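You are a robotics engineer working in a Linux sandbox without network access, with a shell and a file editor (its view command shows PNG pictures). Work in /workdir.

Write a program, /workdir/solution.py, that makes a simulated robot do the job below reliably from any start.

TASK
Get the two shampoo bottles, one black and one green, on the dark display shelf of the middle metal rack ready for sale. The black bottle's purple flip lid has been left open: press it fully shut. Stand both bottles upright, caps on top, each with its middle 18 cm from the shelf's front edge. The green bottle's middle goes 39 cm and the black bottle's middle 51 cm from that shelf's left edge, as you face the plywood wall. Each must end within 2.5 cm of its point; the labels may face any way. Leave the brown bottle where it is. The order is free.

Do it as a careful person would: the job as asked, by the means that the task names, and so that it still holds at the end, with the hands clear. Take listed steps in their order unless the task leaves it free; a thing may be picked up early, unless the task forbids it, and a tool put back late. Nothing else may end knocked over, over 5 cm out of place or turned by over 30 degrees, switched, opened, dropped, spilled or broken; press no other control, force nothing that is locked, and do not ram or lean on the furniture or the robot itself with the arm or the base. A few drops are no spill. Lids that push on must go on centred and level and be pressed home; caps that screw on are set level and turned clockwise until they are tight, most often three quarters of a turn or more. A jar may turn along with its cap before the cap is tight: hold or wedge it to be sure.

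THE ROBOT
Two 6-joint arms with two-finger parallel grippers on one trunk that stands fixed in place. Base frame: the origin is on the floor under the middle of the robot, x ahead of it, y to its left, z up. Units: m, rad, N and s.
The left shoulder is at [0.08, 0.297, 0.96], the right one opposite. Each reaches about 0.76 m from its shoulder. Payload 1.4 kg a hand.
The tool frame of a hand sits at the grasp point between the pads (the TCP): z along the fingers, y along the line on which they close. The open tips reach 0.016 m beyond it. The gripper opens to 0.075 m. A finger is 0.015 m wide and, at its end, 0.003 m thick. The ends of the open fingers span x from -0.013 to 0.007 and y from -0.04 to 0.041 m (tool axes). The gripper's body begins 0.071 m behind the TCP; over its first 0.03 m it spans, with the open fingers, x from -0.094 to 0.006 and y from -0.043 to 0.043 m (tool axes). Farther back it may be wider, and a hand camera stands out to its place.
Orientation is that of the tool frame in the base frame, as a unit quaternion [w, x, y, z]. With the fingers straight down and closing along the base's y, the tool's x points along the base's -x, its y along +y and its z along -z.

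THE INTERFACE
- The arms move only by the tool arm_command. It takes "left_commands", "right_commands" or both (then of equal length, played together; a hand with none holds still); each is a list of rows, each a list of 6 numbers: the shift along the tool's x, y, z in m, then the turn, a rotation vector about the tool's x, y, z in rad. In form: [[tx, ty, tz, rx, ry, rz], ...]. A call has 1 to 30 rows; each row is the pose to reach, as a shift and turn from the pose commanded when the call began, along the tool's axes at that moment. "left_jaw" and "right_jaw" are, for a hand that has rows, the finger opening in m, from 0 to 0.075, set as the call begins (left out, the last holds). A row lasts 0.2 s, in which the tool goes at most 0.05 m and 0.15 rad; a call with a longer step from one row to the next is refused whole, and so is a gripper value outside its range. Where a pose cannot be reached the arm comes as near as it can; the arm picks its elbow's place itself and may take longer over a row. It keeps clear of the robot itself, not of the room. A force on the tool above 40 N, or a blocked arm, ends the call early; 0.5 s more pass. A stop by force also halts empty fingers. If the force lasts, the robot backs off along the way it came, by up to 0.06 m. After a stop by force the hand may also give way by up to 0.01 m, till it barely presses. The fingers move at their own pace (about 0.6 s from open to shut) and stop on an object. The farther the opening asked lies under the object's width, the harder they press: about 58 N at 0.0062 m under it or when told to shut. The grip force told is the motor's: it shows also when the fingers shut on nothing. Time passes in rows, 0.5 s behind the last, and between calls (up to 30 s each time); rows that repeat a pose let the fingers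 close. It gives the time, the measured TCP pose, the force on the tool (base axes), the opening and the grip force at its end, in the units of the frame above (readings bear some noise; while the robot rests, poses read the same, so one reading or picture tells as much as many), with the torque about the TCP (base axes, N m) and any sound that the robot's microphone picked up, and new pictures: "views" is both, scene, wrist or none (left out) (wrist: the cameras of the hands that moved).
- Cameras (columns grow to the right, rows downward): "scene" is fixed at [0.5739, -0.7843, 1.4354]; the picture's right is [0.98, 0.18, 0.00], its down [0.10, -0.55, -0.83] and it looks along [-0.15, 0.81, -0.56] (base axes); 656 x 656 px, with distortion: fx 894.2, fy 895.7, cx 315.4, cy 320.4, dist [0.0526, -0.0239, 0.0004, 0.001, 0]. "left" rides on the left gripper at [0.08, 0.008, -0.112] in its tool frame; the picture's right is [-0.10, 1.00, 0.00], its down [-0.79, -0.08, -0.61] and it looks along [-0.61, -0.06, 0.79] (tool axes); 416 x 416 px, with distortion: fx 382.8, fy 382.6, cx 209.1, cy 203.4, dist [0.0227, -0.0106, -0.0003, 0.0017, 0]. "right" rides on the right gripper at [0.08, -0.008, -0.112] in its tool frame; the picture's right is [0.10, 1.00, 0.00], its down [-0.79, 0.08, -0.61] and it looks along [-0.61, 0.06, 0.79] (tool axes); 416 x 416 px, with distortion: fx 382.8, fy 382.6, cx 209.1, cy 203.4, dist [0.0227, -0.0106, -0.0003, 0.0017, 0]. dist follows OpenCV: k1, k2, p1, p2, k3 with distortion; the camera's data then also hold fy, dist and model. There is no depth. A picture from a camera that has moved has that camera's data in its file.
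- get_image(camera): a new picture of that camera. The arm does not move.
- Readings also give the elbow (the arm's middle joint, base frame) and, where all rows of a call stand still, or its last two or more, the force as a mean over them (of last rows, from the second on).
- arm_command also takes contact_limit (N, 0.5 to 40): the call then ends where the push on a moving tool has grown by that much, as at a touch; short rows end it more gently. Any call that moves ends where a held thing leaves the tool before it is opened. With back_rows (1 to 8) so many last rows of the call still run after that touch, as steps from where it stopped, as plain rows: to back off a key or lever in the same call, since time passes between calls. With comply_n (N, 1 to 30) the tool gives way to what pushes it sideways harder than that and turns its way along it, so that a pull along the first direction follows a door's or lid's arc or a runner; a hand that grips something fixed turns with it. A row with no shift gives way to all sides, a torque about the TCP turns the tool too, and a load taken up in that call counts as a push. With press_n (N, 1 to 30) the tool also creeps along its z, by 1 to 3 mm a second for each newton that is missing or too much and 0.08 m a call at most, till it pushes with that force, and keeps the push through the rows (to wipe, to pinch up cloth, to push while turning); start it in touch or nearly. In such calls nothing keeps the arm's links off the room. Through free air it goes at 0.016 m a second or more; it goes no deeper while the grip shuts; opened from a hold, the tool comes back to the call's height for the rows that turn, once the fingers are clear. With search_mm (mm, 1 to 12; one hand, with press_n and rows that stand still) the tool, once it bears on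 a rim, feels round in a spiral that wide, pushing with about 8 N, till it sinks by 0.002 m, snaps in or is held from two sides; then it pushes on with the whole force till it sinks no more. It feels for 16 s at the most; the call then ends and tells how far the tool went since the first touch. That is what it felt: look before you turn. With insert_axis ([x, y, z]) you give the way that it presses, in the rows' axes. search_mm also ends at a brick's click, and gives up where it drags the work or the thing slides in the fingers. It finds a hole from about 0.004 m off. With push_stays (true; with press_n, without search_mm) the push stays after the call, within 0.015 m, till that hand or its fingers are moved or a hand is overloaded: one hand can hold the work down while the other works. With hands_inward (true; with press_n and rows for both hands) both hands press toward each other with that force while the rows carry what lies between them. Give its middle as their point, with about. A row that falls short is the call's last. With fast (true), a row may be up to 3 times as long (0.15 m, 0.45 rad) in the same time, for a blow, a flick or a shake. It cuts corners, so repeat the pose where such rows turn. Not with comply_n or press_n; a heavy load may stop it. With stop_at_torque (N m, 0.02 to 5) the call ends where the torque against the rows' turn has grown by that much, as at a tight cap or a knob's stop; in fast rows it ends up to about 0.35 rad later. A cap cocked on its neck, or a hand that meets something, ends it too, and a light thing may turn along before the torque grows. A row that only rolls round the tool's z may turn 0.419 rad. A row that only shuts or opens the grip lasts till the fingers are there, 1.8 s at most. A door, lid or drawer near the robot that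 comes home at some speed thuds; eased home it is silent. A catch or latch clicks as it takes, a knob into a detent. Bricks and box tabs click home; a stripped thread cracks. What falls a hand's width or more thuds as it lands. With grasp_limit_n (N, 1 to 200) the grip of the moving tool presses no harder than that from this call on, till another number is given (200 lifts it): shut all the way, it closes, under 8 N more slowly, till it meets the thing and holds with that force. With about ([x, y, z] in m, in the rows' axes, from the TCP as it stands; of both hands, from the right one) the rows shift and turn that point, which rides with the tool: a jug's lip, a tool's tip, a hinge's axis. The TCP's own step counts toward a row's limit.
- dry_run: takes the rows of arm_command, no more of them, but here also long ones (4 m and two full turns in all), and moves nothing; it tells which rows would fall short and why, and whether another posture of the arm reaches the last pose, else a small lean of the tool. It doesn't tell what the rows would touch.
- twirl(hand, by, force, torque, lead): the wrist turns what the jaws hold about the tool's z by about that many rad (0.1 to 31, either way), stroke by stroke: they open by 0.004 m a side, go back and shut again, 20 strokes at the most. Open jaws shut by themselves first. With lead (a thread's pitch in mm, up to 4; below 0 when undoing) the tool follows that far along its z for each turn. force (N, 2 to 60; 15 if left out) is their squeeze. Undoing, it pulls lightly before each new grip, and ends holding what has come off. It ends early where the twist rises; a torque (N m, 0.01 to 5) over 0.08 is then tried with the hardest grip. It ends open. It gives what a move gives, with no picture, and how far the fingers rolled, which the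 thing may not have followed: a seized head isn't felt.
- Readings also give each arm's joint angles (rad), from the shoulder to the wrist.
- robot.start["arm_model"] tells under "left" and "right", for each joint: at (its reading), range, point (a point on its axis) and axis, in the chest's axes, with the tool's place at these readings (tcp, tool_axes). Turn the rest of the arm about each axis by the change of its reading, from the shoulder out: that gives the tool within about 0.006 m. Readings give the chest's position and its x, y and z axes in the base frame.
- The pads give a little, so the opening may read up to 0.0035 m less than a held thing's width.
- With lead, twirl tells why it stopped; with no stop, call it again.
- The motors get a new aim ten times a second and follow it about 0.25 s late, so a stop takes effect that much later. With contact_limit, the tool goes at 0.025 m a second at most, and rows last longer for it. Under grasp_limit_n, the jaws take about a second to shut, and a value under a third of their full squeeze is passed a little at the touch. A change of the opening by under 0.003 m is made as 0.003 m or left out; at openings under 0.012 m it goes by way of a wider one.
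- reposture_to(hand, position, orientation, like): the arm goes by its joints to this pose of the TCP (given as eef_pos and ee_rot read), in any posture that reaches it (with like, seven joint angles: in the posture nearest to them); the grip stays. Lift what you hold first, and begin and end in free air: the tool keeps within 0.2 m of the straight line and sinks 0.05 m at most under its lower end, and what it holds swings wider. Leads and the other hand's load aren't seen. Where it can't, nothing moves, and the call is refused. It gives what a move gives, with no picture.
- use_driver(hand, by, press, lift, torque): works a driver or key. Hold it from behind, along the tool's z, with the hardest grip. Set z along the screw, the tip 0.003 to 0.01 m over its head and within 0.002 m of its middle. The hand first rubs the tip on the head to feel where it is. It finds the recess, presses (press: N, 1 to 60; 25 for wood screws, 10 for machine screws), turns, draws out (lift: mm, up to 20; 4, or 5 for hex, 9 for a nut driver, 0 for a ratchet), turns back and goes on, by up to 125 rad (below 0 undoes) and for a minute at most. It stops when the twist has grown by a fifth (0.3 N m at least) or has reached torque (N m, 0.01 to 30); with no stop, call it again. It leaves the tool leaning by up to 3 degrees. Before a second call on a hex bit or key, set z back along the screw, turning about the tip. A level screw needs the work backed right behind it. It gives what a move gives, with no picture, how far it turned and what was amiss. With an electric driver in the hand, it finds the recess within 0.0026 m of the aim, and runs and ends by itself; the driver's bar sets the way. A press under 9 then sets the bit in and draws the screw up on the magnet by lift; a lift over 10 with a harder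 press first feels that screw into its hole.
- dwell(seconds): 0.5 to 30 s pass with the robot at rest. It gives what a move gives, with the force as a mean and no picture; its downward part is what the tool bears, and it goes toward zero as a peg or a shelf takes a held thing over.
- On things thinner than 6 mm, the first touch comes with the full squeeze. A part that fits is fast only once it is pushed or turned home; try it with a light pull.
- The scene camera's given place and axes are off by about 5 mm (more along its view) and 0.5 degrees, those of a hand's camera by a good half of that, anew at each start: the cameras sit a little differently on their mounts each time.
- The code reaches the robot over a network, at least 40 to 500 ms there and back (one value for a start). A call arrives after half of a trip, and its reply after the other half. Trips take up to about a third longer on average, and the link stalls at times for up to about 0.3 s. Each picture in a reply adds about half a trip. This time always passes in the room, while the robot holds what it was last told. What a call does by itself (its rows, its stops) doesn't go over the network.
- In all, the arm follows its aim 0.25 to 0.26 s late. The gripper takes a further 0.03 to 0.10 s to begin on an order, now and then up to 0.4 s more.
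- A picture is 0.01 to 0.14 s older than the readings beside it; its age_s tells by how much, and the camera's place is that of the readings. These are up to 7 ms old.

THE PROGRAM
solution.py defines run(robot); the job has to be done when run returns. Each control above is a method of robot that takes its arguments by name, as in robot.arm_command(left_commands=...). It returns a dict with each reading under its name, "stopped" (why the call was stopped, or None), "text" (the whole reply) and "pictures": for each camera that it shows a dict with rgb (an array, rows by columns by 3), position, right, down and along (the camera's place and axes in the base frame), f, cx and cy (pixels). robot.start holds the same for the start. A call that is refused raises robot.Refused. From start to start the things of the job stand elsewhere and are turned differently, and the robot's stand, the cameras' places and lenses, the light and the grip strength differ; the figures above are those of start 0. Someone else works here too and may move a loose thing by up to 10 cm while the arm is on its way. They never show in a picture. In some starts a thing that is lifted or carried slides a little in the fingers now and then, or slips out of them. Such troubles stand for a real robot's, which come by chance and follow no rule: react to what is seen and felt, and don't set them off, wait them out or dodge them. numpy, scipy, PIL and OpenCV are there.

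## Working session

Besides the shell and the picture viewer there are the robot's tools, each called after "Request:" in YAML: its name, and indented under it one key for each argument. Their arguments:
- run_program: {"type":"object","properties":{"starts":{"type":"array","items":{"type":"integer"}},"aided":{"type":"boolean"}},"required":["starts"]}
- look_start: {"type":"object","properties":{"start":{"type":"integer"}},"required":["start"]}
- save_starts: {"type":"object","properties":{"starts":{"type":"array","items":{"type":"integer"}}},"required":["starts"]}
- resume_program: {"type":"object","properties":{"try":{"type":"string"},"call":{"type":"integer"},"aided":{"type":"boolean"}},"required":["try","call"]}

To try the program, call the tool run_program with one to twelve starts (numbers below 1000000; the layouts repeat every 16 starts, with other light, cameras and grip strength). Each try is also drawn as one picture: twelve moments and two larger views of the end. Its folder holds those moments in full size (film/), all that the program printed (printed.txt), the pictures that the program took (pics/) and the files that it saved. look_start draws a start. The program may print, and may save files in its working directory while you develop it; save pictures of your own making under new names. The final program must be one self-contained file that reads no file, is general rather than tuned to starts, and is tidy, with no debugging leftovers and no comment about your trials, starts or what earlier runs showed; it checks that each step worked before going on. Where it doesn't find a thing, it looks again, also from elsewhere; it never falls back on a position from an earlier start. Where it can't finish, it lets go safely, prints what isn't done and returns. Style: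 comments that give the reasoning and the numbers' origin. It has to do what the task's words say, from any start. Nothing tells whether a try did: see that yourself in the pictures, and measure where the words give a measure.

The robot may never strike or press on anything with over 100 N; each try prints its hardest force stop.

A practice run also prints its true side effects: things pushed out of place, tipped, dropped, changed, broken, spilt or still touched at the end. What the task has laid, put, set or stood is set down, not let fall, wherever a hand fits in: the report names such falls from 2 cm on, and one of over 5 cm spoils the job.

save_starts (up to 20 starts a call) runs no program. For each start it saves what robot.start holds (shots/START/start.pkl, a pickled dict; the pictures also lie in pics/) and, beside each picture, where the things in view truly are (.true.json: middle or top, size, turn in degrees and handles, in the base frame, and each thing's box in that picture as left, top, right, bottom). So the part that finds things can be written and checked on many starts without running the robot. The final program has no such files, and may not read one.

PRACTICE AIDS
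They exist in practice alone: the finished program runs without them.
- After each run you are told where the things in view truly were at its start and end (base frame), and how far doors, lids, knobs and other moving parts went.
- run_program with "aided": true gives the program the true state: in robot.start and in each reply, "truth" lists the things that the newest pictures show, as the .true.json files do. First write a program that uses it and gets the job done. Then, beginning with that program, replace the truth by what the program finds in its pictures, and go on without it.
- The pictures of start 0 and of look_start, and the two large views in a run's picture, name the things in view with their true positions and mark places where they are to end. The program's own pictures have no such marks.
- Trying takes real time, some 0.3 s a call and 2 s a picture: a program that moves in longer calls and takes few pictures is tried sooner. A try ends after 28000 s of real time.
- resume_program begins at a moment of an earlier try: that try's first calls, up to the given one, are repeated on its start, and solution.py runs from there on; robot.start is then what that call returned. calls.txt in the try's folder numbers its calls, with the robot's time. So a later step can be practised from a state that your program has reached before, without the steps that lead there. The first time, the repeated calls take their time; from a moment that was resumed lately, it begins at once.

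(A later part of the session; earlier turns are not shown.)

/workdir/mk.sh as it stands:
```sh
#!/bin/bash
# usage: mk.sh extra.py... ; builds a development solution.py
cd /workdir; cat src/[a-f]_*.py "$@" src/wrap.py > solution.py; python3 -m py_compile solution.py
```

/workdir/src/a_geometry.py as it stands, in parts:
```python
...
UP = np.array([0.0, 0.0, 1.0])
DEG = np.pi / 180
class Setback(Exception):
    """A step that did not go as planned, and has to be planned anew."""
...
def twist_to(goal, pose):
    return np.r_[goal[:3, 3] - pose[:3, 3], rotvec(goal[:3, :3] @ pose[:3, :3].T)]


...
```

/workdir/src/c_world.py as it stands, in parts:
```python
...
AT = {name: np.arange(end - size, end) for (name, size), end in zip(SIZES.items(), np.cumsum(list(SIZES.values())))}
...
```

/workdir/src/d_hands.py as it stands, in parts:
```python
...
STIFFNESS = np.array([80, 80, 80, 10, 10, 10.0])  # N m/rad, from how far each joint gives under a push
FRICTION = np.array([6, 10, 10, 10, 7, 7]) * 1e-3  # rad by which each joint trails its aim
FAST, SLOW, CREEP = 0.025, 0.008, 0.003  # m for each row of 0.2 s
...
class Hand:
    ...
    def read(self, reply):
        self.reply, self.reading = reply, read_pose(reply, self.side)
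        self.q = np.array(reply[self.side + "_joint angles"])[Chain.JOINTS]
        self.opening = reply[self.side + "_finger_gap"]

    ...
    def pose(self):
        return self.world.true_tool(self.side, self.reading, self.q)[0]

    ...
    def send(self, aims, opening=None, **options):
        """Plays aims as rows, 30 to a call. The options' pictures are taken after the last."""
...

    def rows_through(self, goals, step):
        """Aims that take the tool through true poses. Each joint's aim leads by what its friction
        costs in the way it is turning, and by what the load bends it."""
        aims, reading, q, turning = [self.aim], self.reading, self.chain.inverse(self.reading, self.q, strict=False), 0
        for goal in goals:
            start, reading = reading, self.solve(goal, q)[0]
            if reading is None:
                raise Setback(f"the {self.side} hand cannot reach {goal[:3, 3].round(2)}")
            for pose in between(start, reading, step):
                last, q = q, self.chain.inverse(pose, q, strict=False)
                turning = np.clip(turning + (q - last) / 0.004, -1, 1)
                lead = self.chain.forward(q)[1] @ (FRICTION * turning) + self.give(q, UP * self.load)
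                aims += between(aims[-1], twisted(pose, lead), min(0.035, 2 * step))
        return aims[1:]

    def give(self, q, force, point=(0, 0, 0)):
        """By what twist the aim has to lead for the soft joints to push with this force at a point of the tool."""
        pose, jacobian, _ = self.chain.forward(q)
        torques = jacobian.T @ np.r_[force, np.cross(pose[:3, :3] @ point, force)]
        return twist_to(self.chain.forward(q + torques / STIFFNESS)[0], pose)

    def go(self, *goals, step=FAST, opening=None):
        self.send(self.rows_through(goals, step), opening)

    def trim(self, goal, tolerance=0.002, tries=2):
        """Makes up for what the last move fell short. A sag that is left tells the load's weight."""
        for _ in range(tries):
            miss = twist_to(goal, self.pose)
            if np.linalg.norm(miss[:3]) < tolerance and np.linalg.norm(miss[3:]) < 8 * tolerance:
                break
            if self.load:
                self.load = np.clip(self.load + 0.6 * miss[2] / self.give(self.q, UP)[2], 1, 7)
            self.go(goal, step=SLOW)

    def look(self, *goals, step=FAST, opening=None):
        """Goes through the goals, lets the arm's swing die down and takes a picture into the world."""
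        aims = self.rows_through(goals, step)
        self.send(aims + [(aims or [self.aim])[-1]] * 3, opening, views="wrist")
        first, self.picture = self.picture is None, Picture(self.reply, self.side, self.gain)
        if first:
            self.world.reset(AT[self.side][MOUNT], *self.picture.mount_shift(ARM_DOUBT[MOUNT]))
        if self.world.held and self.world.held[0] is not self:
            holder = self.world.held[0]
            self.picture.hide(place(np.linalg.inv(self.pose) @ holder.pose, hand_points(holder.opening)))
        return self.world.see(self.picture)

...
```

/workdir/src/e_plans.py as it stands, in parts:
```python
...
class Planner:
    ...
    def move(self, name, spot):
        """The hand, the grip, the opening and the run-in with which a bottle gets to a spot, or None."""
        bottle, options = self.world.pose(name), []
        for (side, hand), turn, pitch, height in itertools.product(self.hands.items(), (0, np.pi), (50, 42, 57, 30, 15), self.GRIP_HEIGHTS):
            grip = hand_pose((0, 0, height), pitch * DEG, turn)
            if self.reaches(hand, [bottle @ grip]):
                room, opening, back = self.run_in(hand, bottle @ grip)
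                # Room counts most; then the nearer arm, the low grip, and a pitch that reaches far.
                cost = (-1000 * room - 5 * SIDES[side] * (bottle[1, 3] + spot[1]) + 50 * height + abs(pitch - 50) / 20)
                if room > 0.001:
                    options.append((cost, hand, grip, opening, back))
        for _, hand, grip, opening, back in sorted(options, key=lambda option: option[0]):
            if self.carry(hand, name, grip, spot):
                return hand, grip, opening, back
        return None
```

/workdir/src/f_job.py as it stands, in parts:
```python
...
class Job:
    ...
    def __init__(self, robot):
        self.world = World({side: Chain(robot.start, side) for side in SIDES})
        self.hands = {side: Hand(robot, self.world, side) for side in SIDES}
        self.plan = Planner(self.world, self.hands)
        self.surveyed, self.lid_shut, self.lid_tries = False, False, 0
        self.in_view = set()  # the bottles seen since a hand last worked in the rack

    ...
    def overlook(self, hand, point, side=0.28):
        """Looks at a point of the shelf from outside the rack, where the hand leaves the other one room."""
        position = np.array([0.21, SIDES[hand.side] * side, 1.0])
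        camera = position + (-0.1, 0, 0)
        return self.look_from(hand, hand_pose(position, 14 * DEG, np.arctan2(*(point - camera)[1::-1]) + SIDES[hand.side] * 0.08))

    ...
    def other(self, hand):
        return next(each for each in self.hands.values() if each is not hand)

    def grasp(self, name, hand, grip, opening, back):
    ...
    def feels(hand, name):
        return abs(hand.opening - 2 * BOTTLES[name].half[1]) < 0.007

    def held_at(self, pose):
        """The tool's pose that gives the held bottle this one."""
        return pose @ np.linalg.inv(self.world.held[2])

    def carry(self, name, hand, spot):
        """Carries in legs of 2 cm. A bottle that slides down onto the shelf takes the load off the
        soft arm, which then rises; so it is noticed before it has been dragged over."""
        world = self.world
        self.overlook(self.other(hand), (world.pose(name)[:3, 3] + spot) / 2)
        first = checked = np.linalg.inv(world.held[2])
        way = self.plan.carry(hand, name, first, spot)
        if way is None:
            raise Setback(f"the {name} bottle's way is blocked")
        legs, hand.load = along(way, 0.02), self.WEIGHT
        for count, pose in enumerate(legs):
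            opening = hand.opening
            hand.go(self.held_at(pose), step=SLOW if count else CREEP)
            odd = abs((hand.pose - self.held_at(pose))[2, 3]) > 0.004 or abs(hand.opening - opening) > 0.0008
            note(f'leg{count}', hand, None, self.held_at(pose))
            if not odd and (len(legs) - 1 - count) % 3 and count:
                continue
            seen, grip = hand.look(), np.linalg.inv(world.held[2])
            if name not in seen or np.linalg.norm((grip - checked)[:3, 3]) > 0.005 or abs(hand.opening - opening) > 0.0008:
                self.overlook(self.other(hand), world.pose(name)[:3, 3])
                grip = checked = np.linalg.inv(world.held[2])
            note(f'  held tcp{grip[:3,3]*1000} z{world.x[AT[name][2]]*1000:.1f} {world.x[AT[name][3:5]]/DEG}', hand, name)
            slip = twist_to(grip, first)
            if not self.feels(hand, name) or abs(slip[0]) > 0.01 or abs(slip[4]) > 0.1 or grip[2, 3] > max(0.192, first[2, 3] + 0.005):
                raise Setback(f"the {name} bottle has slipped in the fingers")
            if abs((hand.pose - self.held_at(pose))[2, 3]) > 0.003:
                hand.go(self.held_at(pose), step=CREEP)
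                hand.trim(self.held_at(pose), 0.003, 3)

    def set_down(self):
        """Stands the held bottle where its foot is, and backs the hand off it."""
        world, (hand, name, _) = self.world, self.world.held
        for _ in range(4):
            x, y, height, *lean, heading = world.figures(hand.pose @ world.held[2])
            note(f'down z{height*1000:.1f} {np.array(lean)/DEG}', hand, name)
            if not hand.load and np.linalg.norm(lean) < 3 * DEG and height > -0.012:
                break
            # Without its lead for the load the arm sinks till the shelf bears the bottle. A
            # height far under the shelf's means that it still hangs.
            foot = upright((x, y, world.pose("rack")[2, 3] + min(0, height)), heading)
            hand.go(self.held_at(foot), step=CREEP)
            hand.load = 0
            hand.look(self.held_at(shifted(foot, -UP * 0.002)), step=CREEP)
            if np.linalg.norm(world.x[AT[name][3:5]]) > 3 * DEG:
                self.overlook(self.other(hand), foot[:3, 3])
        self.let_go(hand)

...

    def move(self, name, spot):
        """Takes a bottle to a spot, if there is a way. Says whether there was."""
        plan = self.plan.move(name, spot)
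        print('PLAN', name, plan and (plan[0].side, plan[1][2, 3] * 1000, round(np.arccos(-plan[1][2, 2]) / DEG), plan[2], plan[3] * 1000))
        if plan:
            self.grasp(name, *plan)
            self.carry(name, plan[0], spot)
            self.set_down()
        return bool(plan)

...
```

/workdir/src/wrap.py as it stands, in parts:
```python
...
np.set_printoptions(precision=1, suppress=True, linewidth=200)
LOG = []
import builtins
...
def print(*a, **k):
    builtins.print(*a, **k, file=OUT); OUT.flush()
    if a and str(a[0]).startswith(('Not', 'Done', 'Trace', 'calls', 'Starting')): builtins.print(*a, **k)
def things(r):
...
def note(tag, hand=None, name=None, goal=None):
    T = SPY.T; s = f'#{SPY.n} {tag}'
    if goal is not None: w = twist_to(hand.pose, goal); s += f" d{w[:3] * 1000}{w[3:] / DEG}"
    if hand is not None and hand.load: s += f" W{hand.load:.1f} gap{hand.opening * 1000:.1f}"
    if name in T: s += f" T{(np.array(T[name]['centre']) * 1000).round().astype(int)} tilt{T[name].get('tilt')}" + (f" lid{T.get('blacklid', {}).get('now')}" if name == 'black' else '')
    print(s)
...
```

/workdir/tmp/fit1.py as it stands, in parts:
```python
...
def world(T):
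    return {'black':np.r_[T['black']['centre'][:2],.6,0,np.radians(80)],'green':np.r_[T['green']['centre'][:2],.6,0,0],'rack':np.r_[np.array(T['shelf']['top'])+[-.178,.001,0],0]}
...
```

```bash
cd /workdir && python3 - <<'E'
p='src/d_hands.py'; s=open(p).read()
s=s.replace('np.array([6, 10, 10, 10, 7, 7]) * 1e-3','np.array([4, 13, 8, 9, 5, 6]) * 1e-3')
s=s.replace('def rows_through(self, goals, step):','def rows_through(self, goals, step, friction=FRICTION):').replace('(FRICTION * turning)','(friction * turning)')
a=s.index('    def trim('); b=s.index('    def look(')
s=s[:a]+'''    def trim(self, goal, tolerance=0.0025):
        """Makes up for what the last move fell short, urging joints that stick ever harder."""
        for urge in (1.1, 1.5, 2.0):
            miss = twist_to(goal, self.pose)
            if np.linalg.norm(miss[:3]) < tolerance and np.linalg.norm(miss[3:]) < 8 * tolerance:
                break
            self.send(self.rows_through([goal], SLOW, urge * FRICTION))

    def weigh(self, goal):
        """Learns the load from how far under its goal the hand has come to rest."""
        self.load = np.clip(self.load + 0.5 * (goal - self.pose)[2, 3] / self.give(self.q, UP)[2], 2, 6)

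'''+s[b:]
open(p,'w').write(s)
p='src/f_job.py'; s=open(p).read()
a=s.index('        for count, pose in enumerate(legs):'); b=s.index('    def set_down(')
s=s[:a]+'''        for count, pose in enumerate(legs):
            opening, goal = hand.opening, self.held_at(pose)
            hand.go(goal, step=SLOW if count else CREEP)
            note(f'leg{count}', hand, None, goal)
            jolted = abs(hand.opening - opening) > 0.0008
            if jolted or (hand.pose - goal)[2, 3] > 0.005 or (len(legs) - 1 - count) % 3 == 0 or not count:
                jolted |= name not in hand.look()
                if jolted or np.linalg.norm((np.linalg.inv(world.held[2]) - checked)[:3, 3]) > 0.006:
                    self.overlook(self.other(hand), world.pose(name)[:3, 3])
                    checked, jolted = np.linalg.inv(world.held[2]), True
                grip = np.linalg.inv(world.held[2])
                note(f'  held tcp{grip[:3,3]*1000} z{world.x[AT[name][2]]*1000:.1f} {world.x[AT[name][3:5]]/DEG}', hand, name)
                slip = twist_to(grip, first)
                if not self.feels(hand, name) or abs(slip[0]) > 0.01 or abs(slip[4]) > 0.1 or grip[2, 3] > max(0.192, first[2, 3] + 0.005):
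                    raise Setback(f"the {name} bottle has slipped in the fingers")
            if jolted:
                hand.go(self.held_at(pose), step=CREEP)
            elif count:
                hand.weigh(goal)

'''+s[b:]
s=s.replace('''        plan = self.plan.move(name, spot)
''','''        plan = self.plan.move(name, spot, self.failed_grips)
''').replace('''            self.grasp(name, *plan)
''','''            self.failed_grips.append(plan[:2])
            self.grasp(name, *plan)
            self.failed_grips.clear()
''').replace('''        self.in_view = set()''','''        self.failed_grips = []
        self.in_view = set()''')
open(p,'w').write(s)
p='src/e_plans.py'; s=open(p).read()
s=s.replace('def move(self, name, spot):','def move(self, name, spot, failed=()):')
s=s.replace('''                if room > 0.001:''','''                cost += sum(0.3 * (each is hand) + 0.5 * np.allclose(tried, grip) for each, tried in failed[1:])
                if room > 0.001:''').replace('''and a pitch that reaches far.''','''and a pitch that reaches far.
                # One failure may be chance; after more, something else is tried.''')
open(p,'w').write(s)
p='src/wrap.py'; s=open(p).read()
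s=s.replace("""'Starting')): builtins.print(*a, **k)""","""'Starting')) and str(a[0]) not in SAID: builtins.print(*a, **k); SAID.add(str(a[0]))""").replace("LOG = []","LOG = []; SAID = set()")
open(p,'w').write(s)
E
./mk.sh
```

```text
(no output)
```

Request:
run_program:
  starts: [10,32,33,34,35,36,38,39]
  aided: true

```text
start 10: the program ran to its end; ended at 272 s after 125 calls; force stops 0; side effects: none; picture: runs/015_start10/film.png
truly, at the start (base frame, m): flip lid middle [0.404, -0.237, 0.83], turned to 80.0 degrees (shut 0.0, open 165.0); shampoo bottle middle [0.404, -0.256, 0.705], turned 0.0 degrees; middle rack display shelf top [0.528, -0.1, 0.6], turned -90.0 degrees; shampoo bottle middle [0.378, -0.036, 0.703], turned 0.0 degrees; flip lid middle [0.378, -0.036, 0.81], turned to -0.0 degrees (shut 0.0, open 165.0); conditioner bottle middle [0.553, 0.072, 0.706], turned -86.0 degrees
truly, at the end (base frame, m): flip lid middle [0.542, -0.162, 0.815], turned to -0.0 degrees (shut 0.0, open 165.0); shampoo bottle middle [0.542, -0.162, 0.705], turned 1.0 degrees; middle rack display shelf top [0.528, -0.1, 0.6], turned -90.0 degrees; shampoo bottle middle [0.536, -0.041, 0.703], turned 0.0 degrees; flip lid middle [0.536, -0.041, 0.81], turned to -0.0 degrees (shut 0.0, open 165.0)
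truly, parts that move: flip lid turns from 0 (shut) to 165 (open) degrees: 80 at the start, -0 to 80 on the way, -0 at the end; flip lid turns from 0 (shut) to 165 (open) degrees: -0 at the start, -0 to -0 on the way, -0 at the end; flip lid turns from 0 (shut) to 165 (open) degrees: 0 at the start, 0 to 0 on the way, 0 at the end; flip lid turns from 0 (shut) to 165 (open) degrees: 0 at the start, 0 to 0 on the way, 0 at the end; flip lid turns from 0 (shut) to 165 (open) degrees: -0 at the start, -0 to -0 on the way, -0 at the end; flip lid turns from 0 (shut) to 165 (open) degrees: 0 at the start, 0 to 0 on the way, 0 at the end; flip lid turns from 0 (shut) to 165 (open) degrees: 0 at the start, 0 to 0 on the way, 0 at the end; flip lid turns from 0 (shut) to 165 (open) degrees: 0 at the start, 0 to 0 on the way, 0 at the end
Starting the step again: the black bottle has slipped in the fingers.
Done.
calls 125 pictures 62 real 265

start 32: the program ran to its end; ended at 553 s after 232 calls; force stops 0; side effects: none; picture: runs/015_start32/film.png
truly, at the start (base frame, m): flip lid middle [0.511, 0.094, 0.83], turned to 80.0 degrees (shut 0.0, open 165.0); shampoo bottle middle [0.511, 0.075, 0.705], turned 0.0 degrees; middle rack display shelf top [0.578, 0.0, 0.6], turned -90.0 degrees; shampoo bottle middle [0.48, 0.314, 0.703], turned 0.0 degrees; flip lid middle [0.48, 0.314, 0.81], turned to -0.0 degrees (shut 0.0, open 165.0); conditioner bottle middle [0.603, 0.415, 0.706], turned -86.0 degrees
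truly, at the end (base frame, m): flip lid middle [0.589, -0.058, 0.815], turned to -0.0 degrees (shut 0.0, open 165.0); shampoo bottle middle [0.589, -0.058, 0.705], turned -3.0 degrees; middle rack display shelf top [0.578, 0.0, 0.6], turned -90.0 degrees; shampoo bottle middle [0.58, 0.061, 0.703], turned 2.0 degrees
truly, parts that move: flip lid turns from 0 (shut) to 165 (open) degrees: 80 at the start, 0 to 80 on the way, 0 at the end; flip lid turns from 0 (shut) to 165 (open) degrees: -0 at the start, -0 to -0 on the way, -0 at the end; flip lid turns from 0 (shut) to 165 (open) degrees: 0 at the start, 0 to 0 on the way, 0 at the end; flip lid turns from 0 (shut) to 165 (open) degrees: 0 at the start, 0 to 0 on the way, 0 at the end; flip lid turns from 0 (shut) to 165 (open) degrees: 0 at the start, 0 to 0 on the way, 0 at the end; flip lid turns from 0 (shut) to 165 (open) degrees: 0 at the start, 0 to 0 on the way, 0 at the end; flip lid turns from 0 (shut) to 165 (open) degrees: 0 at the start, 0 to 0 on the way, 0 at the end; flip lid turns from 0 (shut) to 165 (open) degrees: 0 at the start, 0 to 0 on the way, 0 at the end
Starting the step again: the black bottle has slipped in the fingers.
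Starting the step again: the green bottle has slipped in the fingers.
Done.
calls 232 pictures 117 real 594

start 33: the program ran to its end; ended at 255 s after 123 calls; force stops 0; side effects: none; picture: runs/015_start33/film.png
truly, at the start (base frame, m): flip lid middle [0.463, -0.06, 0.83], turned to 80.0 degrees (shut 0.0, open 165.0); shampoo bottle middle [0.463, -0.079, 0.705], turned 0.0 degrees; middle rack display shelf top [0.578, -0.051, 0.6], turned -90.0 degrees; shampoo bottle middle [0.44, 0.093, 0.703], turned 0.0 degrees; flip lid middle [0.44, 0.093, 0.81], turned to -0.0 degrees (shut 0.0, open 165.0)
truly, at the end (base frame, m): flip lid middle [0.582, -0.107, 0.815], turned to -0.0 degrees (shut 0.0, open 165.0); shampoo bottle middle [0.582, -0.107, 0.705], turned 0.0 degrees; middle rack display shelf top [0.578, -0.051, 0.6], turned -90.0 degrees; shampoo bottle middle [0.583, 0.012, 0.703], turned 2.0 degrees
truly, parts that move: flip lid turns from 0 (shut) to 165 (open) degrees: 80 at the start, -0 to 80 on the way, -0 at the end; flip lid turns from 0 (shut) to 165 (open) degrees: -0 at the start, -0 to -0 on the way, 0 at the end; flip lid turns from 0 (shut) to 165 (open) degrees: 0 at the start, 0 to 0 on the way, 0 at the end; flip lid turns from 0 (shut) to 165 (open) degrees: 0 at the start, 0 to 0 on the way, 0 at the end; flip lid turns from 0 (shut) to 165 (open) degrees: 0 at the start, 0 to 0 on the way, 0 at the end; flip lid turns from 0 (shut) to 165 (open) degrees: 0 at the start, 0 to 0 on the way, 0 at the end; flip lid turns from 0 (shut) to 165 (open) degrees: 0 at the start, 0 to 0 on the way, 0 at the end; flip lid turns from 0 (shut) to 165 (open) degrees: 0 at the start, 0 to 0 on the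 way, 0 at the end
Starting the step again: the green bottle has slipped in the fingers.
Done.
calls 123 pictures 62 real 241

start 34: the program ran to its end; ended at 331 s after 141 calls; force stops 0; side effects: none; picture: runs/015_start34/film.png
truly, at the start (base frame, m): flip lid middle [0.485, -0.028, 0.83], turned to 80.0 degrees (shut 0.0, open 165.0); shampoo bottle middle [0.485, -0.047, 0.705], turned 0.0 degrees; middle rack display shelf top [0.528, -0.101, 0.6], turned -90.0 degrees; shampoo bottle middle [0.476, 0.121, 0.703], turned 0.0 degrees; flip lid middle [0.476, 0.121, 0.81], turned to -0.0 degrees (shut 0.0, open 165.0); conditioner bottle middle [0.623, 0.19, 0.706], turned -86.0 degrees
truly, at the end (base frame, m): flip lid middle [0.535, -0.157, 0.815], turned to -0.0 degrees (shut 0.0, open 165.0); shampoo bottle middle [0.535, -0.155, 0.705], turned 0.0 degrees; middle rack display shelf top [0.528, -0.101, 0.6], turned -90.0 degrees; shampoo bottle middle [0.529, -0.045, 0.703], turned -8.0 degrees; flip lid middle [0.529, -0.045, 0.81], turned to -0.0 degrees (shut 0.0, open 165.0)
truly, parts that move: flip lid turns from 0 (shut) to 165 (open) degrees: 80 at the start, -0 to 80 on the way, -0 at the end; flip lid turns from 0 (shut) to 165 (open) degrees: -0 at the start, -0 to -0 on the way, -0 at the end; flip lid turns from 0 (shut) to 165 (open) degrees: 0 at the start, 0 to 0 on the way, 0 at the end; flip lid turns from 0 (shut) to 165 (open) degrees: 0 at the start, 0 to 0 on the way, 0 at the end; flip lid turns from 0 (shut) to 165 (open) degrees: 0 at the start, 0 to 0 on the way, 0 at the end; flip lid turns from 0 (shut) to 165 (open) degrees: 0 at the start, 0 to 0 on the way, 0 at the end;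 flip lid turns from 0 (shut) to 165 (open) degrees: 0 at the start, 0 to 0 on the way, 0 at the end; flip lid turns from 0 (shut) to 165 (open) degrees: 0 at the start, 0 to 0 on the way, 0 at the end
Starting the step again: the green bottle has slipped in the fingers.
Done.
calls 141 pictures 72 real 345

start 35: the program ran to its end; ended at 294 s after 121 calls; force stops 0; side effects: none; picture: runs/015_start35/film.png
truly, at the start (base frame, m): flip lid middle [0.465, -0.082, 0.83], turned to 80.0 degrees (shut 0.0, open 165.0); shampoo bottle middle [0.465, -0.101, 0.705], turned 0.0 degrees; middle rack display shelf top [0.578, -0.051, 0.6], turned -90.0 degrees; shampoo bottle middle [0.459, 0.047, 0.703], turned 0.0 degrees; flip lid middle [0.459, 0.047, 0.81], turned to -0.0 degrees (shut 0.0, open 165.0); conditioner bottle middle [0.603, 0.093, 0.706], turned -86.0 degrees
truly, at the end (base frame, m): flip lid middle [0.584, -0.111, 0.815], turned to -0.0 degrees (shut 0.0, open 165.0); shampoo bottle middle [0.584, -0.111, 0.705], turned 0.0 degrees; middle rack display shelf top [0.578, -0.051, 0.6], turned -90.0 degrees; shampoo bottle middle [0.586, 0.014, 0.703], turned 0.0 degrees
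truly, parts that move: flip lid turns from 0 (shut) to 165 (open) degrees: 80 at the start, -0 to 80 on the way, -0 at the end; flip lid turns from 0 (shut) to 165 (open) degrees: -0 at the start, -0 to -0 on the way, -0 at the end; flip lid turns from 0 (shut) to 165 (open) degrees: 0 at the start, 0 to 0 on the way, 0 at the end; flip lid turns from 0 (shut) to 165 (open) degrees: 0 at the start, 0 to 0 on the way, 0 at the end; flip lid turns from 0 (shut) to 165 (open) degrees: 0 at the start, 0 to 0 on the way, 0 at the end; flip lid turns from 0 (shut) to 165 (open) degrees: 0 at the start, 0 to 0 on the way, 0 at the end; flip lid turns from 0 (shut) to 165 (open) degrees: 0 at the start, 0 to 0 on the way, 0 at the end; flip lid turns from 0 (shut) to 165 (open) degrees: 0 at the start, 0 to 0 on the way, 0 at the end
Starting the step again: the green bottle has slipped in the fingers.
Done.
calls 121 pictures 60 real 270

start 36: the program ran to its end; ended at 160 s after 77 calls; force stops 0; side effects: none; picture: runs/015_start36/film.png
truly, at the start (base frame, m): flip lid middle [0.492, -0.074, 0.83], turned to 80.0 degrees (shut 0.0, open 165.0); shampoo bottle middle [0.492, -0.093, 0.705], turned 0.0 degrees; middle rack display shelf top [0.578, -0.001, 0.6], turned -90.0 degrees; shampoo bottle middle [0.462, 0.082, 0.703], turned 0.0 degrees; flip lid middle [0.462, 0.082, 0.81], turned to -0.0 degrees (shut 0.0, open 165.0); conditioner bottle middle [0.603, 0.145, 0.706], turned -86.0 degrees
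truly, at the end (base frame, m): flip lid middle [0.578, -0.063, 0.815], turned to -0.0 degrees (shut 0.0, open 165.0); shampoo bottle middle [0.578, -0.063, 0.705], turned 0.0 degrees; middle rack display shelf top [0.578, -0.001, 0.6], turned -90.0 degrees; shampoo bottle middle [0.588, 0.056, 0.703], turned 1.0 degrees
truly, parts that move: flip lid turns from 0 (shut) to 165 (open) degrees: 80 at the start, -0 to 80 on the way, -0 at the end; flip lid turns from 0 (shut) to 165 (open) degrees: -0 at the start, -0 to -0 on the way, 0 at the end; flip lid turns from 0 (shut) to 165 (open) degrees: 0 at the start, 0 to 0 on the way, 0 at the end; flip lid turns from 0 (shut) to 165 (open) degrees: 5.1 at the start, 5.1 to 5.1 on the way, 5.1 at the end; flip lid turns from 0 (shut) to 165 (open) degrees: 3.6 at the start, 3.6 to 3.6 on the way, 3.6 at the end; flip lid turns from 0 (shut) to 165 (open) degrees: 0 at the start, 0 to 0 on the way, 0 at the end; flip lid turns from 0 (shut) to 165 (open) degrees: 0 at the start, 0 to 0 on the way, 0 at the end; flip lid turns from 0 (shut) to 165 (open) degrees: 0 at the start, 0 to 0 on the way, 0 at the end
Done.
calls 77 pictures 39 real 148

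start 38: the program ran to its end; ended at 230 s after 98 calls; force stops 0; side effects: none; picture: runs/015_start38/film.png
truly, at the start (base frame, m): flip lid middle [0.446, 0.024, 0.83], turned to 80.0 degrees (shut 0.0, open 165.0); shampoo bottle middle [0.446, 0.005, 0.705], turned 0.0 degrees; middle rack display shelf top [0.578, -0.051, 0.6], turned -90.0 degrees; shampoo bottle middle [0.438, 0.201, 0.703], turned 0.0 degrees; flip lid middle [0.438, 0.201, 0.81], turned to -0.0 degrees (shut 0.0, open 165.0)
truly, at the end (base frame, m): flip lid middle [0.57, -0.113, 0.815], turned to -0.0 degrees (shut 0.0, open 165.0); shampoo bottle middle [0.57, -0.113, 0.705], turned 1.0 degrees; middle rack display shelf top [0.578, -0.051, 0.6], turned -90.0 degrees; shampoo bottle middle [0.584, 0.007, 0.703], turned 0.0 degrees
truly, parts that move: flip lid turns from 0 (shut) to 165 (open) degrees: 80 at the start, 0 to 80 on the way, 0 at the end; flip lid turns from 0 (shut) to 165 (open) degrees: -0 at the start, -0 to -0 on the way, 0 at the end; flip lid turns from 0 (shut) to 165 (open) degrees: 0 at the start, 0 to 0 on the way, 0 at the end; flip lid turns from 0 (shut) to 165 (open) degrees: 0 at the start, 0 to 0 on the way, 0 at the end; flip lid turns from 0 (shut) to 165 (open) degrees: 0 at the start, 0 to 0 on the way, 0 at the end; flip lid turns from 0 (shut) to 165 (open) degrees: 0 at the start, 0 to 0 on the way, 0 at the end; flip lid turns from 0 (shut) to 165 (open) degrees: 0 at the start, 0 to 0 on the way, 0 at the end; flip lid turns from 0 (shut) to 165 (open) degrees: 0 at the start, 0 to 0 on the way, 0 at the end
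Done.
calls 98 pictures 44 real 215

start 39: the program ran to its end; ended at 97 s after 37 calls; force stops 0; side effects: black is still touched; black/lid is still touched; picture: runs/015_start39/film.png
truly, at the start (base frame, m): flip lid middle [0.45, -0.065, 0.83], turned to 80.0 degrees (shut 0.0, open 165.0); shampoo bottle middle [0.45, -0.084, 0.705], turned 0.0 degrees; middle rack display shelf top [0.578, -0.051, 0.6], turned -90.0 degrees; shampoo bottle middle [0.432, -0.002, 0.703], turned 0.0 degrees; flip lid middle [0.432, -0.002, 0.81], turned to -0.0 degrees (shut 0.0, open 165.0); conditioner bottle middle [0.603, 0.097, 0.706], turned -86.0 degrees
truly, at the end (base frame, m): flip lid middle [0.378, -0.082, 0.825], turned to 0.0 degrees (shut 0.0, open 165.0); shampoo bottle middle [0.413, -0.085, 0.721], turned 1.0 degrees; middle rack display shelf top [0.578, -0.051, 0.6], turned -90.0 degrees; shampoo bottle middle [0.432, -0.002, 0.703], turned 0.0 degrees; flip lid middle [0.432, -0.002, 0.81], turned to -0.0 degrees (shut 0.0, open 165.0); conditioner bottle middle [0.603, 0.097, 0.706], turned -86.0 degrees; flip lid middle [0.603, 0.097, 0.605], turned to 0.0 degrees (shut 0.0, open 165.0)
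truly, parts that move: flip lid turns from 0 (shut) to 165 (open) degrees: 80 at the start, 0 to 80 on the way, 0 at the end; flip lid turns from 0 (shut) to 165 (open) degrees: -0 at the start, -0 to -0 on the way, -0 at the end; flip lid turns from 0 (shut) to 165 (open) degrees: 0 at the start, 0 to 0 on the way, 0 at the end; flip lid turns from 0 (shut) to 165 (open) degrees: 0 at the start, 0 to 0 on the way, 0 at the end; flip lid turns from 0 (shut) to 165 (open) degrees: 0 at the start, 0 to 0 on the way, 0 at the end; flip lid turns from 0 (shut) to 165 (open) degrees: 0 at the start, 0 to 0 on the way, 0 at the end
Starting the step again: the black bottle has slipped in the fingers.
Starting the step again: the right hand cannot reach [ 0.3 -0.1  0.8].
Traceback (most recent call last):
  File "solution.py", line 1314, in run
    try: _run(SPY)
         ~~~~^^^^^
  File "solution.py", line 1254, in run
    job.work()
    ~~~~~~~~^^
  File "solution.py", line 1248, in work
    self.recover()
    ~~~~~~~~~~~~^^
  File "solution.py", line 1227, in recover
    self.set_down()
    ~~~~~~~~~~~~~^^
  File "solution.py", line 1166, in set_down
    hand.go(self.held_at(foot), step=CREEP)
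    ~~~~~~~^^^^^^^^^^^^^^^^^^^^^^^^^^^^^^^^
  File "solution.py", line 771, in go
    self.send(self.rows_through(goals, step), opening)
              ~~~~~~~~~~~~~~~~~^^^^^^^^^^^^^
  File "solution.py", line 756, in rows_through
    raise Setback(f"the {self.side} hand cannot reach {goal[:3, 3].round(2)}")
<run_path>.Setback: the right hand cannot reach [ 0.3 -0.1  0.8]

calls 37 pictures 24 real 88
```

```bash
cd /workdir; ls; wc -l src/*; cat src/a_geometry.py src/b_vision.py
```

```text
__pycache__
dev
kin.py
mk.sh
pics
runs
shots
show.sh
solution.py
src
start0
tmp
tools.py
  153 src/a_geometry.py
  158 src/b_vision.py
  375 src/c_world.py
  112 src/d_hands.py
  160 src/e_plans.py
  297 src/f_job.py
   62 src/wrap.py
 1317 total
"""Shuts the black shampoo bottle's flip lid and stands both bottles on their spots on the shelf.

The arms read their own pose up to 6 degrees and 2 cm wrong, and a bottle this slim tips over
at 9 degrees. So every wrist picture is fitted with a model of the rack and the bottles, and one
filter learns from the fits both where the things stand and how each arm errs. Each step is
planned on that picture of the world and checked with new pictures.

Units are m, rad, N and s. A pose is a 4 x 4 matrix in the base frame; a twist is a shift
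followed by a rotation vector.
"""
import itertools

import cv2
import numpy as np

SIDES = {"left": 1, "right": -1}
UP = np.array([0.0, 0.0, 1.0])
DEG = np.pi / 180


class Setback(Exception):
    """A step that did not go as planned, and has to be planned anew."""


# ---------------------------------------------------------------------------- poses

def rot(vector):
    return cv2.Rodrigues(np.array(vector, float))[0]


def rotvec(matrix):
    return cv2.Rodrigues(np.ascontiguousarray(matrix))[0].ravel()


def frame(position, axes):
    pose = np.eye(4)
    pose[:3, :3], pose[:3, 3] = axes, position
    return pose


def place(pose, points):
    return np.asarray(points, float) @ pose[:3, :3].T + pose[:3, 3]


def shifted(pose, shift):
    return frame(pose[:3, 3] + shift, pose[:3, :3])


def twisted(pose, twist):
    return frame(pose[:3, 3] + twist[:3], rot(twist[3:]) @ pose[:3, :3])


def twist_to(goal, pose):
    return np.r_[goal[:3, 3] - pose[:3, 3], rotvec(goal[:3, :3] @ pose[:3, :3].T)]


def upright(position, heading):
    return frame(position, rot(UP * heading))


def heading_of(pose):
    return np.arctan2(pose[1, 0], pose[0, 0])


def hand_pose(position, pitch, yaw=0.0):
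    """Fingers leaning forward from straight down by pitch, heading yaw, closing level."""
    return frame(position, rot(UP * yaw) @ rot([0, -pitch, 0]) @ np.diag([-1.0, 1, -1]))


def read_pose(reply, side):
    w, *axis = reply[side + "_ee_rot"]
    sine = np.linalg.norm(axis)
    return frame(reply[side + "_eef_pos"], rot(np.array(axis) / sine * 2 * np.arctan2(sine, w)))


class Chain:
    """An arm's kinematics, from the robot's own arm model."""
    JOINTS = [0, 1, 3, 4, 5, 6]  # the third of the seven readings belongs to no joint

    def __init__(self, start, side):
        model = start["arm_model"][side]
        chest = frame(start["chest position"], np.array(start["chest axes"]).T)
        self.rest, self.range = (np.array(model[key])[self.JOINTS] for key in ("at", "range"))
        self.points = place(chest, model["point"])[self.JOINTS]
        self.axes = np.array(model["axis"])[self.JOINTS] @ chest[:3, :3].T
        self.axes /= np.linalg.norm(self.axes, axis=1)[:, None]
        u, _, vt = np.linalg.svd(np.array(model["tool_axes"]).T)
        self.tool = chest @ frame(model["tcp"], u @ vt)

    def forward(self, q):
        """The tool's pose, its twist for each joint's turn, and a point on each joint."""
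        link, points, axes = np.eye(4), [], []
        for point, axis, angle in zip(self.points, self.axes, q - self.rest):
            points.append(place(link, point))
            axes.append(link[:3, :3] @ axis)
            turn = rot(axis * angle)
            link = link @ frame(point - turn @ point, turn)
        pose, points, axes = link @ self.tool, np.array(points), np.array(axes)
        return pose, np.vstack([np.cross(axes, pose[:3, 3] - points).T, axes.T]), points

    def inverse(self, pose, q=None, strict=True):
        """Joint angles that reach the pose; else None or, if not strict, the nearest ones."""
        q = self.rest if q is None else q
        for _ in range(25):
            now, jacobian, _ = self.forward(q)
            miss = twist_to(pose, now)
            if np.abs(miss).max() < 3e-4:
                return q
            step = np.linalg.solve(jacobian.T @ jacobian + 1e-5 * np.eye(6), jacobian.T @ miss)
            q = np.clip(q + step * min(1, 0.5 / np.abs(step).max()), *self.range.T)
        return None if strict else q


# ---------------------------------------------------------------------------- the things

# The rack, measured in pictures. Its frame lies at the middle of the shelf's front edge.
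SHELF_WIDTH, SHELF_DEPTH, POST_WIDTH = 0.90, 0.349, 0.04
POST_INNER = 0.4105
# The spots: 18 cm from the front edge, 39 and 51 cm from the left edge.
SPOTS = {"green": (0.18, SHELF_WIDTH / 2 - 0.39, 0), "black": (0.18, SHELF_WIDTH / 2 - 0.51, 0)}


class Bottle:
    """A bottle as convex parts, each a stack of rounded rings (half length, half width, height)
    in a frame under its middle, with x along its flat faces."""
    SQUARENESS = 2.75  # the rings are superellipses with this exponent

    def __init__(self, parts, hinge=None):
        self.colours = [colour for colour, _ in parts]
        self.rings = [np.array(rings) for _, rings in parts]
        angle = np.linspace(0, 2 * np.pi, 40, endpoint=False)
        self.parts = [np.vstack([np.c_[self.rim(angle) * (a, b), np.full(40, z)] for a, b, z in rings])
                      for rings in self.rings]
        self.half = np.vstack(self.rings)[:, :2].max(0)
        self.height = np.vstack(self.rings)[:, 2].max()
        self.hinge = None if hinge is None else np.array(hinge)

    @classmethod
    def rim(cls, angle):
        way = np.stack([np.cos(angle), np.sin(angle)], -1)
        return way / np.linalg.norm(way, cls.SQUARENESS, axis=-1, keepdims=True)


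# Sizes fitted to the bottles' outlines in wrist pictures. The third part is the flip lid.
BODY, CAP, LID = 0, 1, 2
BOTTLES = {
    "black": Bottle([("black", [(.0292, .0156, 0), (.0330, .0180, .0137), (.0331, .0181, .1835)]),
                     ("purple", [(.0324, .0181, .1835), (.0318, .0177, .211)]),
                     ("purple", [(.0321, .0170, .211), (.0321, .0170, .2196)])], hinge=(0, .018, .211)),
    "green": Bottle([("green", [(.0265, .0155, 0), (.0316, .0184, .0114), (.0316, .0184, .1874)]),
                     ("beige", [(.0308, .0178, .1874), (.0297, .0168, .2138)])]),
    "brown": Bottle([("brown", [(.0205, .0290, 0), (.0218, .0308, .02), (.0218, .0308, .206), (.0190, .0280, .213)])]),
}


# ---------------------------------------------------------------------------- pictures

def ramp(value, low, high):
    return np.clip((value - low) / (high - low), 0, 1).astype(np.float32)


def sample(image, pixels, beyond=0):
    pixels = pixels.astype(np.float32)
    return cv2.remap(image, pixels[..., 0], pixels[..., 1], cv2.INTER_LINEAR, borderValue=beyond)


def white_balance(rgb):
    """Gains that turn the gripper's rail, which fills a wrist picture's last rows, grey."""
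    rail = np.median(rgb[385:, 60:360].reshape(-1, 3), 0) + 4.0
    return (rail[1] / rail).astype(np.float32)


def inside(polygon, pixels, margin):
    """Which pixels lie in a convex polygon grown by the margin."""
    sides = np.roll(polygon, -1, 0) - polygon
    normals = np.c_[sides[:, 1], -sides[:, 0]] / np.maximum(np.linalg.norm(sides, axis=1), 1e-9)[:, None]
    return (pixels @ normals.T - np.sum(polygon * normals, 1)).max(1) < margin


# A finger's corners in the tool frame, y counted outward from its pad.
FINGER = np.array([(.008, 0, .018), (-.012, 0, .018), (.008, .004, .018), (.008, .020, -.045),
                   (.008, .026, -.075), (.008, 0, -.075), (-.094, 0, -.05), (-.094, .02, -.075)])
# The two edges that outline it in its own hand's pictures, fitted to those pictures.
FINGER_EDGES = {-1: [(-.006, 0, .014), (-.012, 0, .007), (-.021, .0002, -.003), (-.030, .001, -.012), (-.042, .0022, -.022)],
                1: [(.006, .0033, .014), (.006, .0062, -.002), (.006, .0076, -.010), (.006, .0108, -.018), (.006, .0142, -.026)]}


class Picture:
    """A wrist picture, its colours sorted into those of the things, and the readings beside it."""

    def __init__(self, reply, side, gain):
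        self.side, self.data = side, reply["pictures"][side]
        self.tool = read_pose(reply, side)
        self.q = np.array(reply[side + "_joint angles"])[Chain.JOINTS]
        self.opening = reply[side + "_finger_gap"]
        axes = np.array([self.data[key] for key in ("right", "down", "along")]).T
        self.mount = np.linalg.inv(self.tool) @ frame(self.data["position"], axes)

        rgb = self.data["rgb"].astype(np.float32)
        self.tones = np.sqrt(cv2.GaussianBlur(rgb, (0, 0), 0.6) * gain + 4)
        # Log ratios to the green channel do not change with exposure. As (red, blue): gripper
        # (0, 0), plywood (.02, -.3), beige (.13, -.34), brown (.2, -.8), purple (.13, .39),
        # shelf (-.12, .2), black bottle (.1, 0), green bottle below (-1, -1).
        logs = np.log((cv2.GaussianBlur(rgb, (0, 0), 1.0) + 4) * gain)
        light = logs[..., 1]
        red, blue = logs[..., 0] - light, logs[..., 2] - light
        warm = ramp(red + 0.08 * blue, 0.04, 0.08)
        self.colours = {
            "green": ramp(np.minimum(-red, -blue), 0.3, 0.6),
            "beige": warm * ramp(blue, -0.12, -0.24) * ramp(blue, -0.6, -0.5),
            # Both gloss at their outlines and take on some of the plywood's yellow there.
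            "black": ramp(red + 0.1 * np.abs(blue), -0.01, 0.05) * ramp(np.abs(blue + 0.12), 0.34, 0.26) * ramp(light, 4.1, 3.7),
            "purple": ramp(red, 0.01, 0.06) * ramp(blue + 0.25 * ramp(light, 4.0, 4.3), 0.16, 0.28),
            "brown": np.maximum(ramp(red, 0.06, 0.12) * ramp(blue, -0.45, -0.58),
                                ramp(red, -0.35, -0.5) * ramp(blue, -0.3, -0.15)),  # with its teal cap
            "wood": (1 - warm) * ramp(blue, -0.14, -0.22) * ramp(red, -0.15, -0.08) * ramp(light, 3.7, 4.1),
            "shelf": ramp(blue, -0.2, -0.1) * ramp(red, 0.02, -0.02) * ramp(red, -0.45, -0.35),
            "post": ramp(light, 3.7, 3.3),
        }
        self.colours["finger"] = 1 - self.colours["wood"]
        # A label can reach a bottle's outline, and must not be taken for what lies behind it.
        white = ramp(light, 4.1, 4.3) * ramp(np.abs(blue + 0.08), 0.14, 0.10) * ramp(red, -0.12, -0.07)
        for body, label in (("black", "purple"), ("green", "beige")):
            self.colours[body] = np.maximum(self.colours[body], 0.8 * np.maximum(self.colours[label], white))
        self.hidden = np.zeros(light.shape, np.float32)
        self.hidden[313:] = 1  # the gripper's body
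        for sign in (1, -1):
            self.hide((FINGER + (0, self.opening / 2, 0)) * (1, sign, 1))

    def hide(self, points):
        """Masks what lies behind a convex thing, given by points in the tool frame."""
        outline = cv2.convexHull(self.project(self.mount, points).astype(np.int32))
        cv2.fillConvexPoly(self.hidden, outline, 1)
        cv2.polylines(self.hidden, [outline], True, 1, 11)

    def project(self, camera, points):
        seen = (points - camera[:3, 3]) @ camera[:3, :3]
        depth = np.maximum(seen[..., 2], 0.01)
        x, y = np.clip(seen[..., 0] / depth, -1.5, 1.5), np.clip(seen[..., 1] / depth, -1.5, 1.5)
        k1, k2, p1, p2, k3 = self.data["dist"]
        r = x * x + y * y
        grow = 1 + r * (k1 + r * (k2 + r * k3))
        return np.stack([self.data["f"] * (x * grow + 2 * p1 * x * y + p2 * (r + 2 * x * x)) + self.data["cx"],
                         self.data["fy"] * (y * grow + p1 * (r + 2 * y * y) + 2 * p2 * x * y) + self.data["cy"]], -1)

    def shows(self, pixels):
        return sample(self.hidden, np.atleast_3d(pixels.T).T, 1).reshape(pixels.shape[:-1]) < 0.01

    def find_edges(self, pixels, normals, inner, outer, reach):
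        """Looks along each normal for the sharpest edge with the inner colour behind it and the
        outer one (None: any other) ahead. Gives which were found, and how many pixels out."""
        band = 10
        steps = np.arange(-reach - band, reach + band + 1)
        line = pixels[:, None] + steps[:, None] * normals[:, None]
        behind = sample(self.colours[inner], line)
        ahead = sample(self.colours[outer], line) if outer else 1 - behind
        tones, shown = sample(self.tones, line), self.shows(line) | (inner == "finger")
        slope = np.zeros(behind.shape)
        slope[:, 1:-1] = np.linalg.norm(tones[:, 2:] - tones[:, :-2], axis=2)
        at = np.arange(band, len(steps) - band)
        # Ranks rather than means, since print, glare and blur spoil single pixels.
        fits = (np.sort([behind[:, at - d] for d in range(1, 7 if outer else band + 1)], 0)[-2]
                * np.sort([ahead[:, at + d] for d in range(2, 7)], 0)[2 if outer else 1]
                * (shown[:, at - 3] & shown[:, at + 3]))
        peak = (slope[:, at] >= slope[:, at - 1]) & (slope[:, at] > slope[:, at + 1]) & (fits > 0.4)
        score = peak * fits * slope[:, at] * (1 - 0.3 * (steps[at] / (reach + 1)) ** 2)
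        rows, best = np.arange(len(pixels)), score.argmax(1) + band
        before, top, after = (slope[rows, best + d] for d in (-1, 0, 1))
        return score.max(1) > 0.3, steps[best] + 0.5 * (before - after) / np.minimum(before - 2 * top + after, -1e-6)

    def normals(self, camera, points, way):
        """The normals of a line in the picture, on the side to which the way in space leads."""
        pixels = self.project(camera, points)
        along = np.gradient(pixels, axis=0)
        normals = np.c_[along[:, 1], -along[:, 0]] / np.maximum(np.linalg.norm(along, axis=1), 1e-9)[:, None]
        return normals * np.sign(np.sum(normals * (self.project(camera, points + 0.001 * way) - pixels), 1))[:, None]

    def mount_shift(self, doubt):
        """How far the camera sits off its given place, from the fingers' outlines against the plywood."""
        points, normals = [], []
        for sign, (way, corners) in itertools.product((1, -1), FINGER_EDGES.items()):
            line = np.vstack([np.linspace(*ends, 7, endpoint=False) for ends in zip(corners, corners[1:])])
            points.append((line + (0, self.opening / 2, 0)) * (1, sign, 1))
            normals.append(self.normals(self.mount, points[-1], np.array([0, sign * way, 0])))
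        points, normals, shift = np.vstack(points), np.vstack(normals), np.zeros(3)
        for reach in (14, 14, 8, 8, 4, 3, 3):
            pixels = self.project(self.mount, points - shift)
            found, out = self.find_edges(pixels, normals, "finger", "wood", reach)
            rows = np.array([np.sum((self.project(self.mount, points - shift - 1e-4 * axis) - pixels) * normals, 1)
                             for axis in np.eye(3)]) / 1e-4
            weight = found / (1 + (3 * out / reach) ** 2) / 4
            information = rows * weight @ rows.T + np.diag(doubt ** -2)
            shift = shift + np.linalg.solve(information, rows * weight @ out - shift / doubt ** 2)
        return shift, np.sqrt(np.diag(np.linalg.inv(information)))

    def outline(self, camera, pose, points):
        """A convex part's outline: its polygon, and every 4 pixels a point of the part and a normal."""
        pixels = self.project(camera, place(pose, points))
        first = cv2.convexHull(pixels.astype(np.float32), returnPoints=False)[:, 0]
        second = np.roll(first, -1)
        sides = pixels[second] - pixels[first]
        lengths = np.maximum(np.linalg.norm(sides, axis=1), 1e-9)
        starts = np.r_[0, np.cumsum(lengths)]
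        along = np.arange(0, starts[-1], 4.0)
        k = np.searchsorted(starts, along, "right") - 1
        # Even steps in the picture are uneven ones in space.
        depth = np.maximum((place(pose, points) - camera[:3, 3]) @ camera[:3, 2], 0.01)
        share = (along - starts[k]) / lengths[k]
        share = (share / depth[second[k]] / (share / depth[second[k]] + (1 - share) / depth[first[k]]))[:, None]
        return (pixels[first], points[first[k]] * (1 - share) + points[second[k]] * share,
                np.c_[sides[k, 1], -sides[k, 0]] / lengths[k, None])
```

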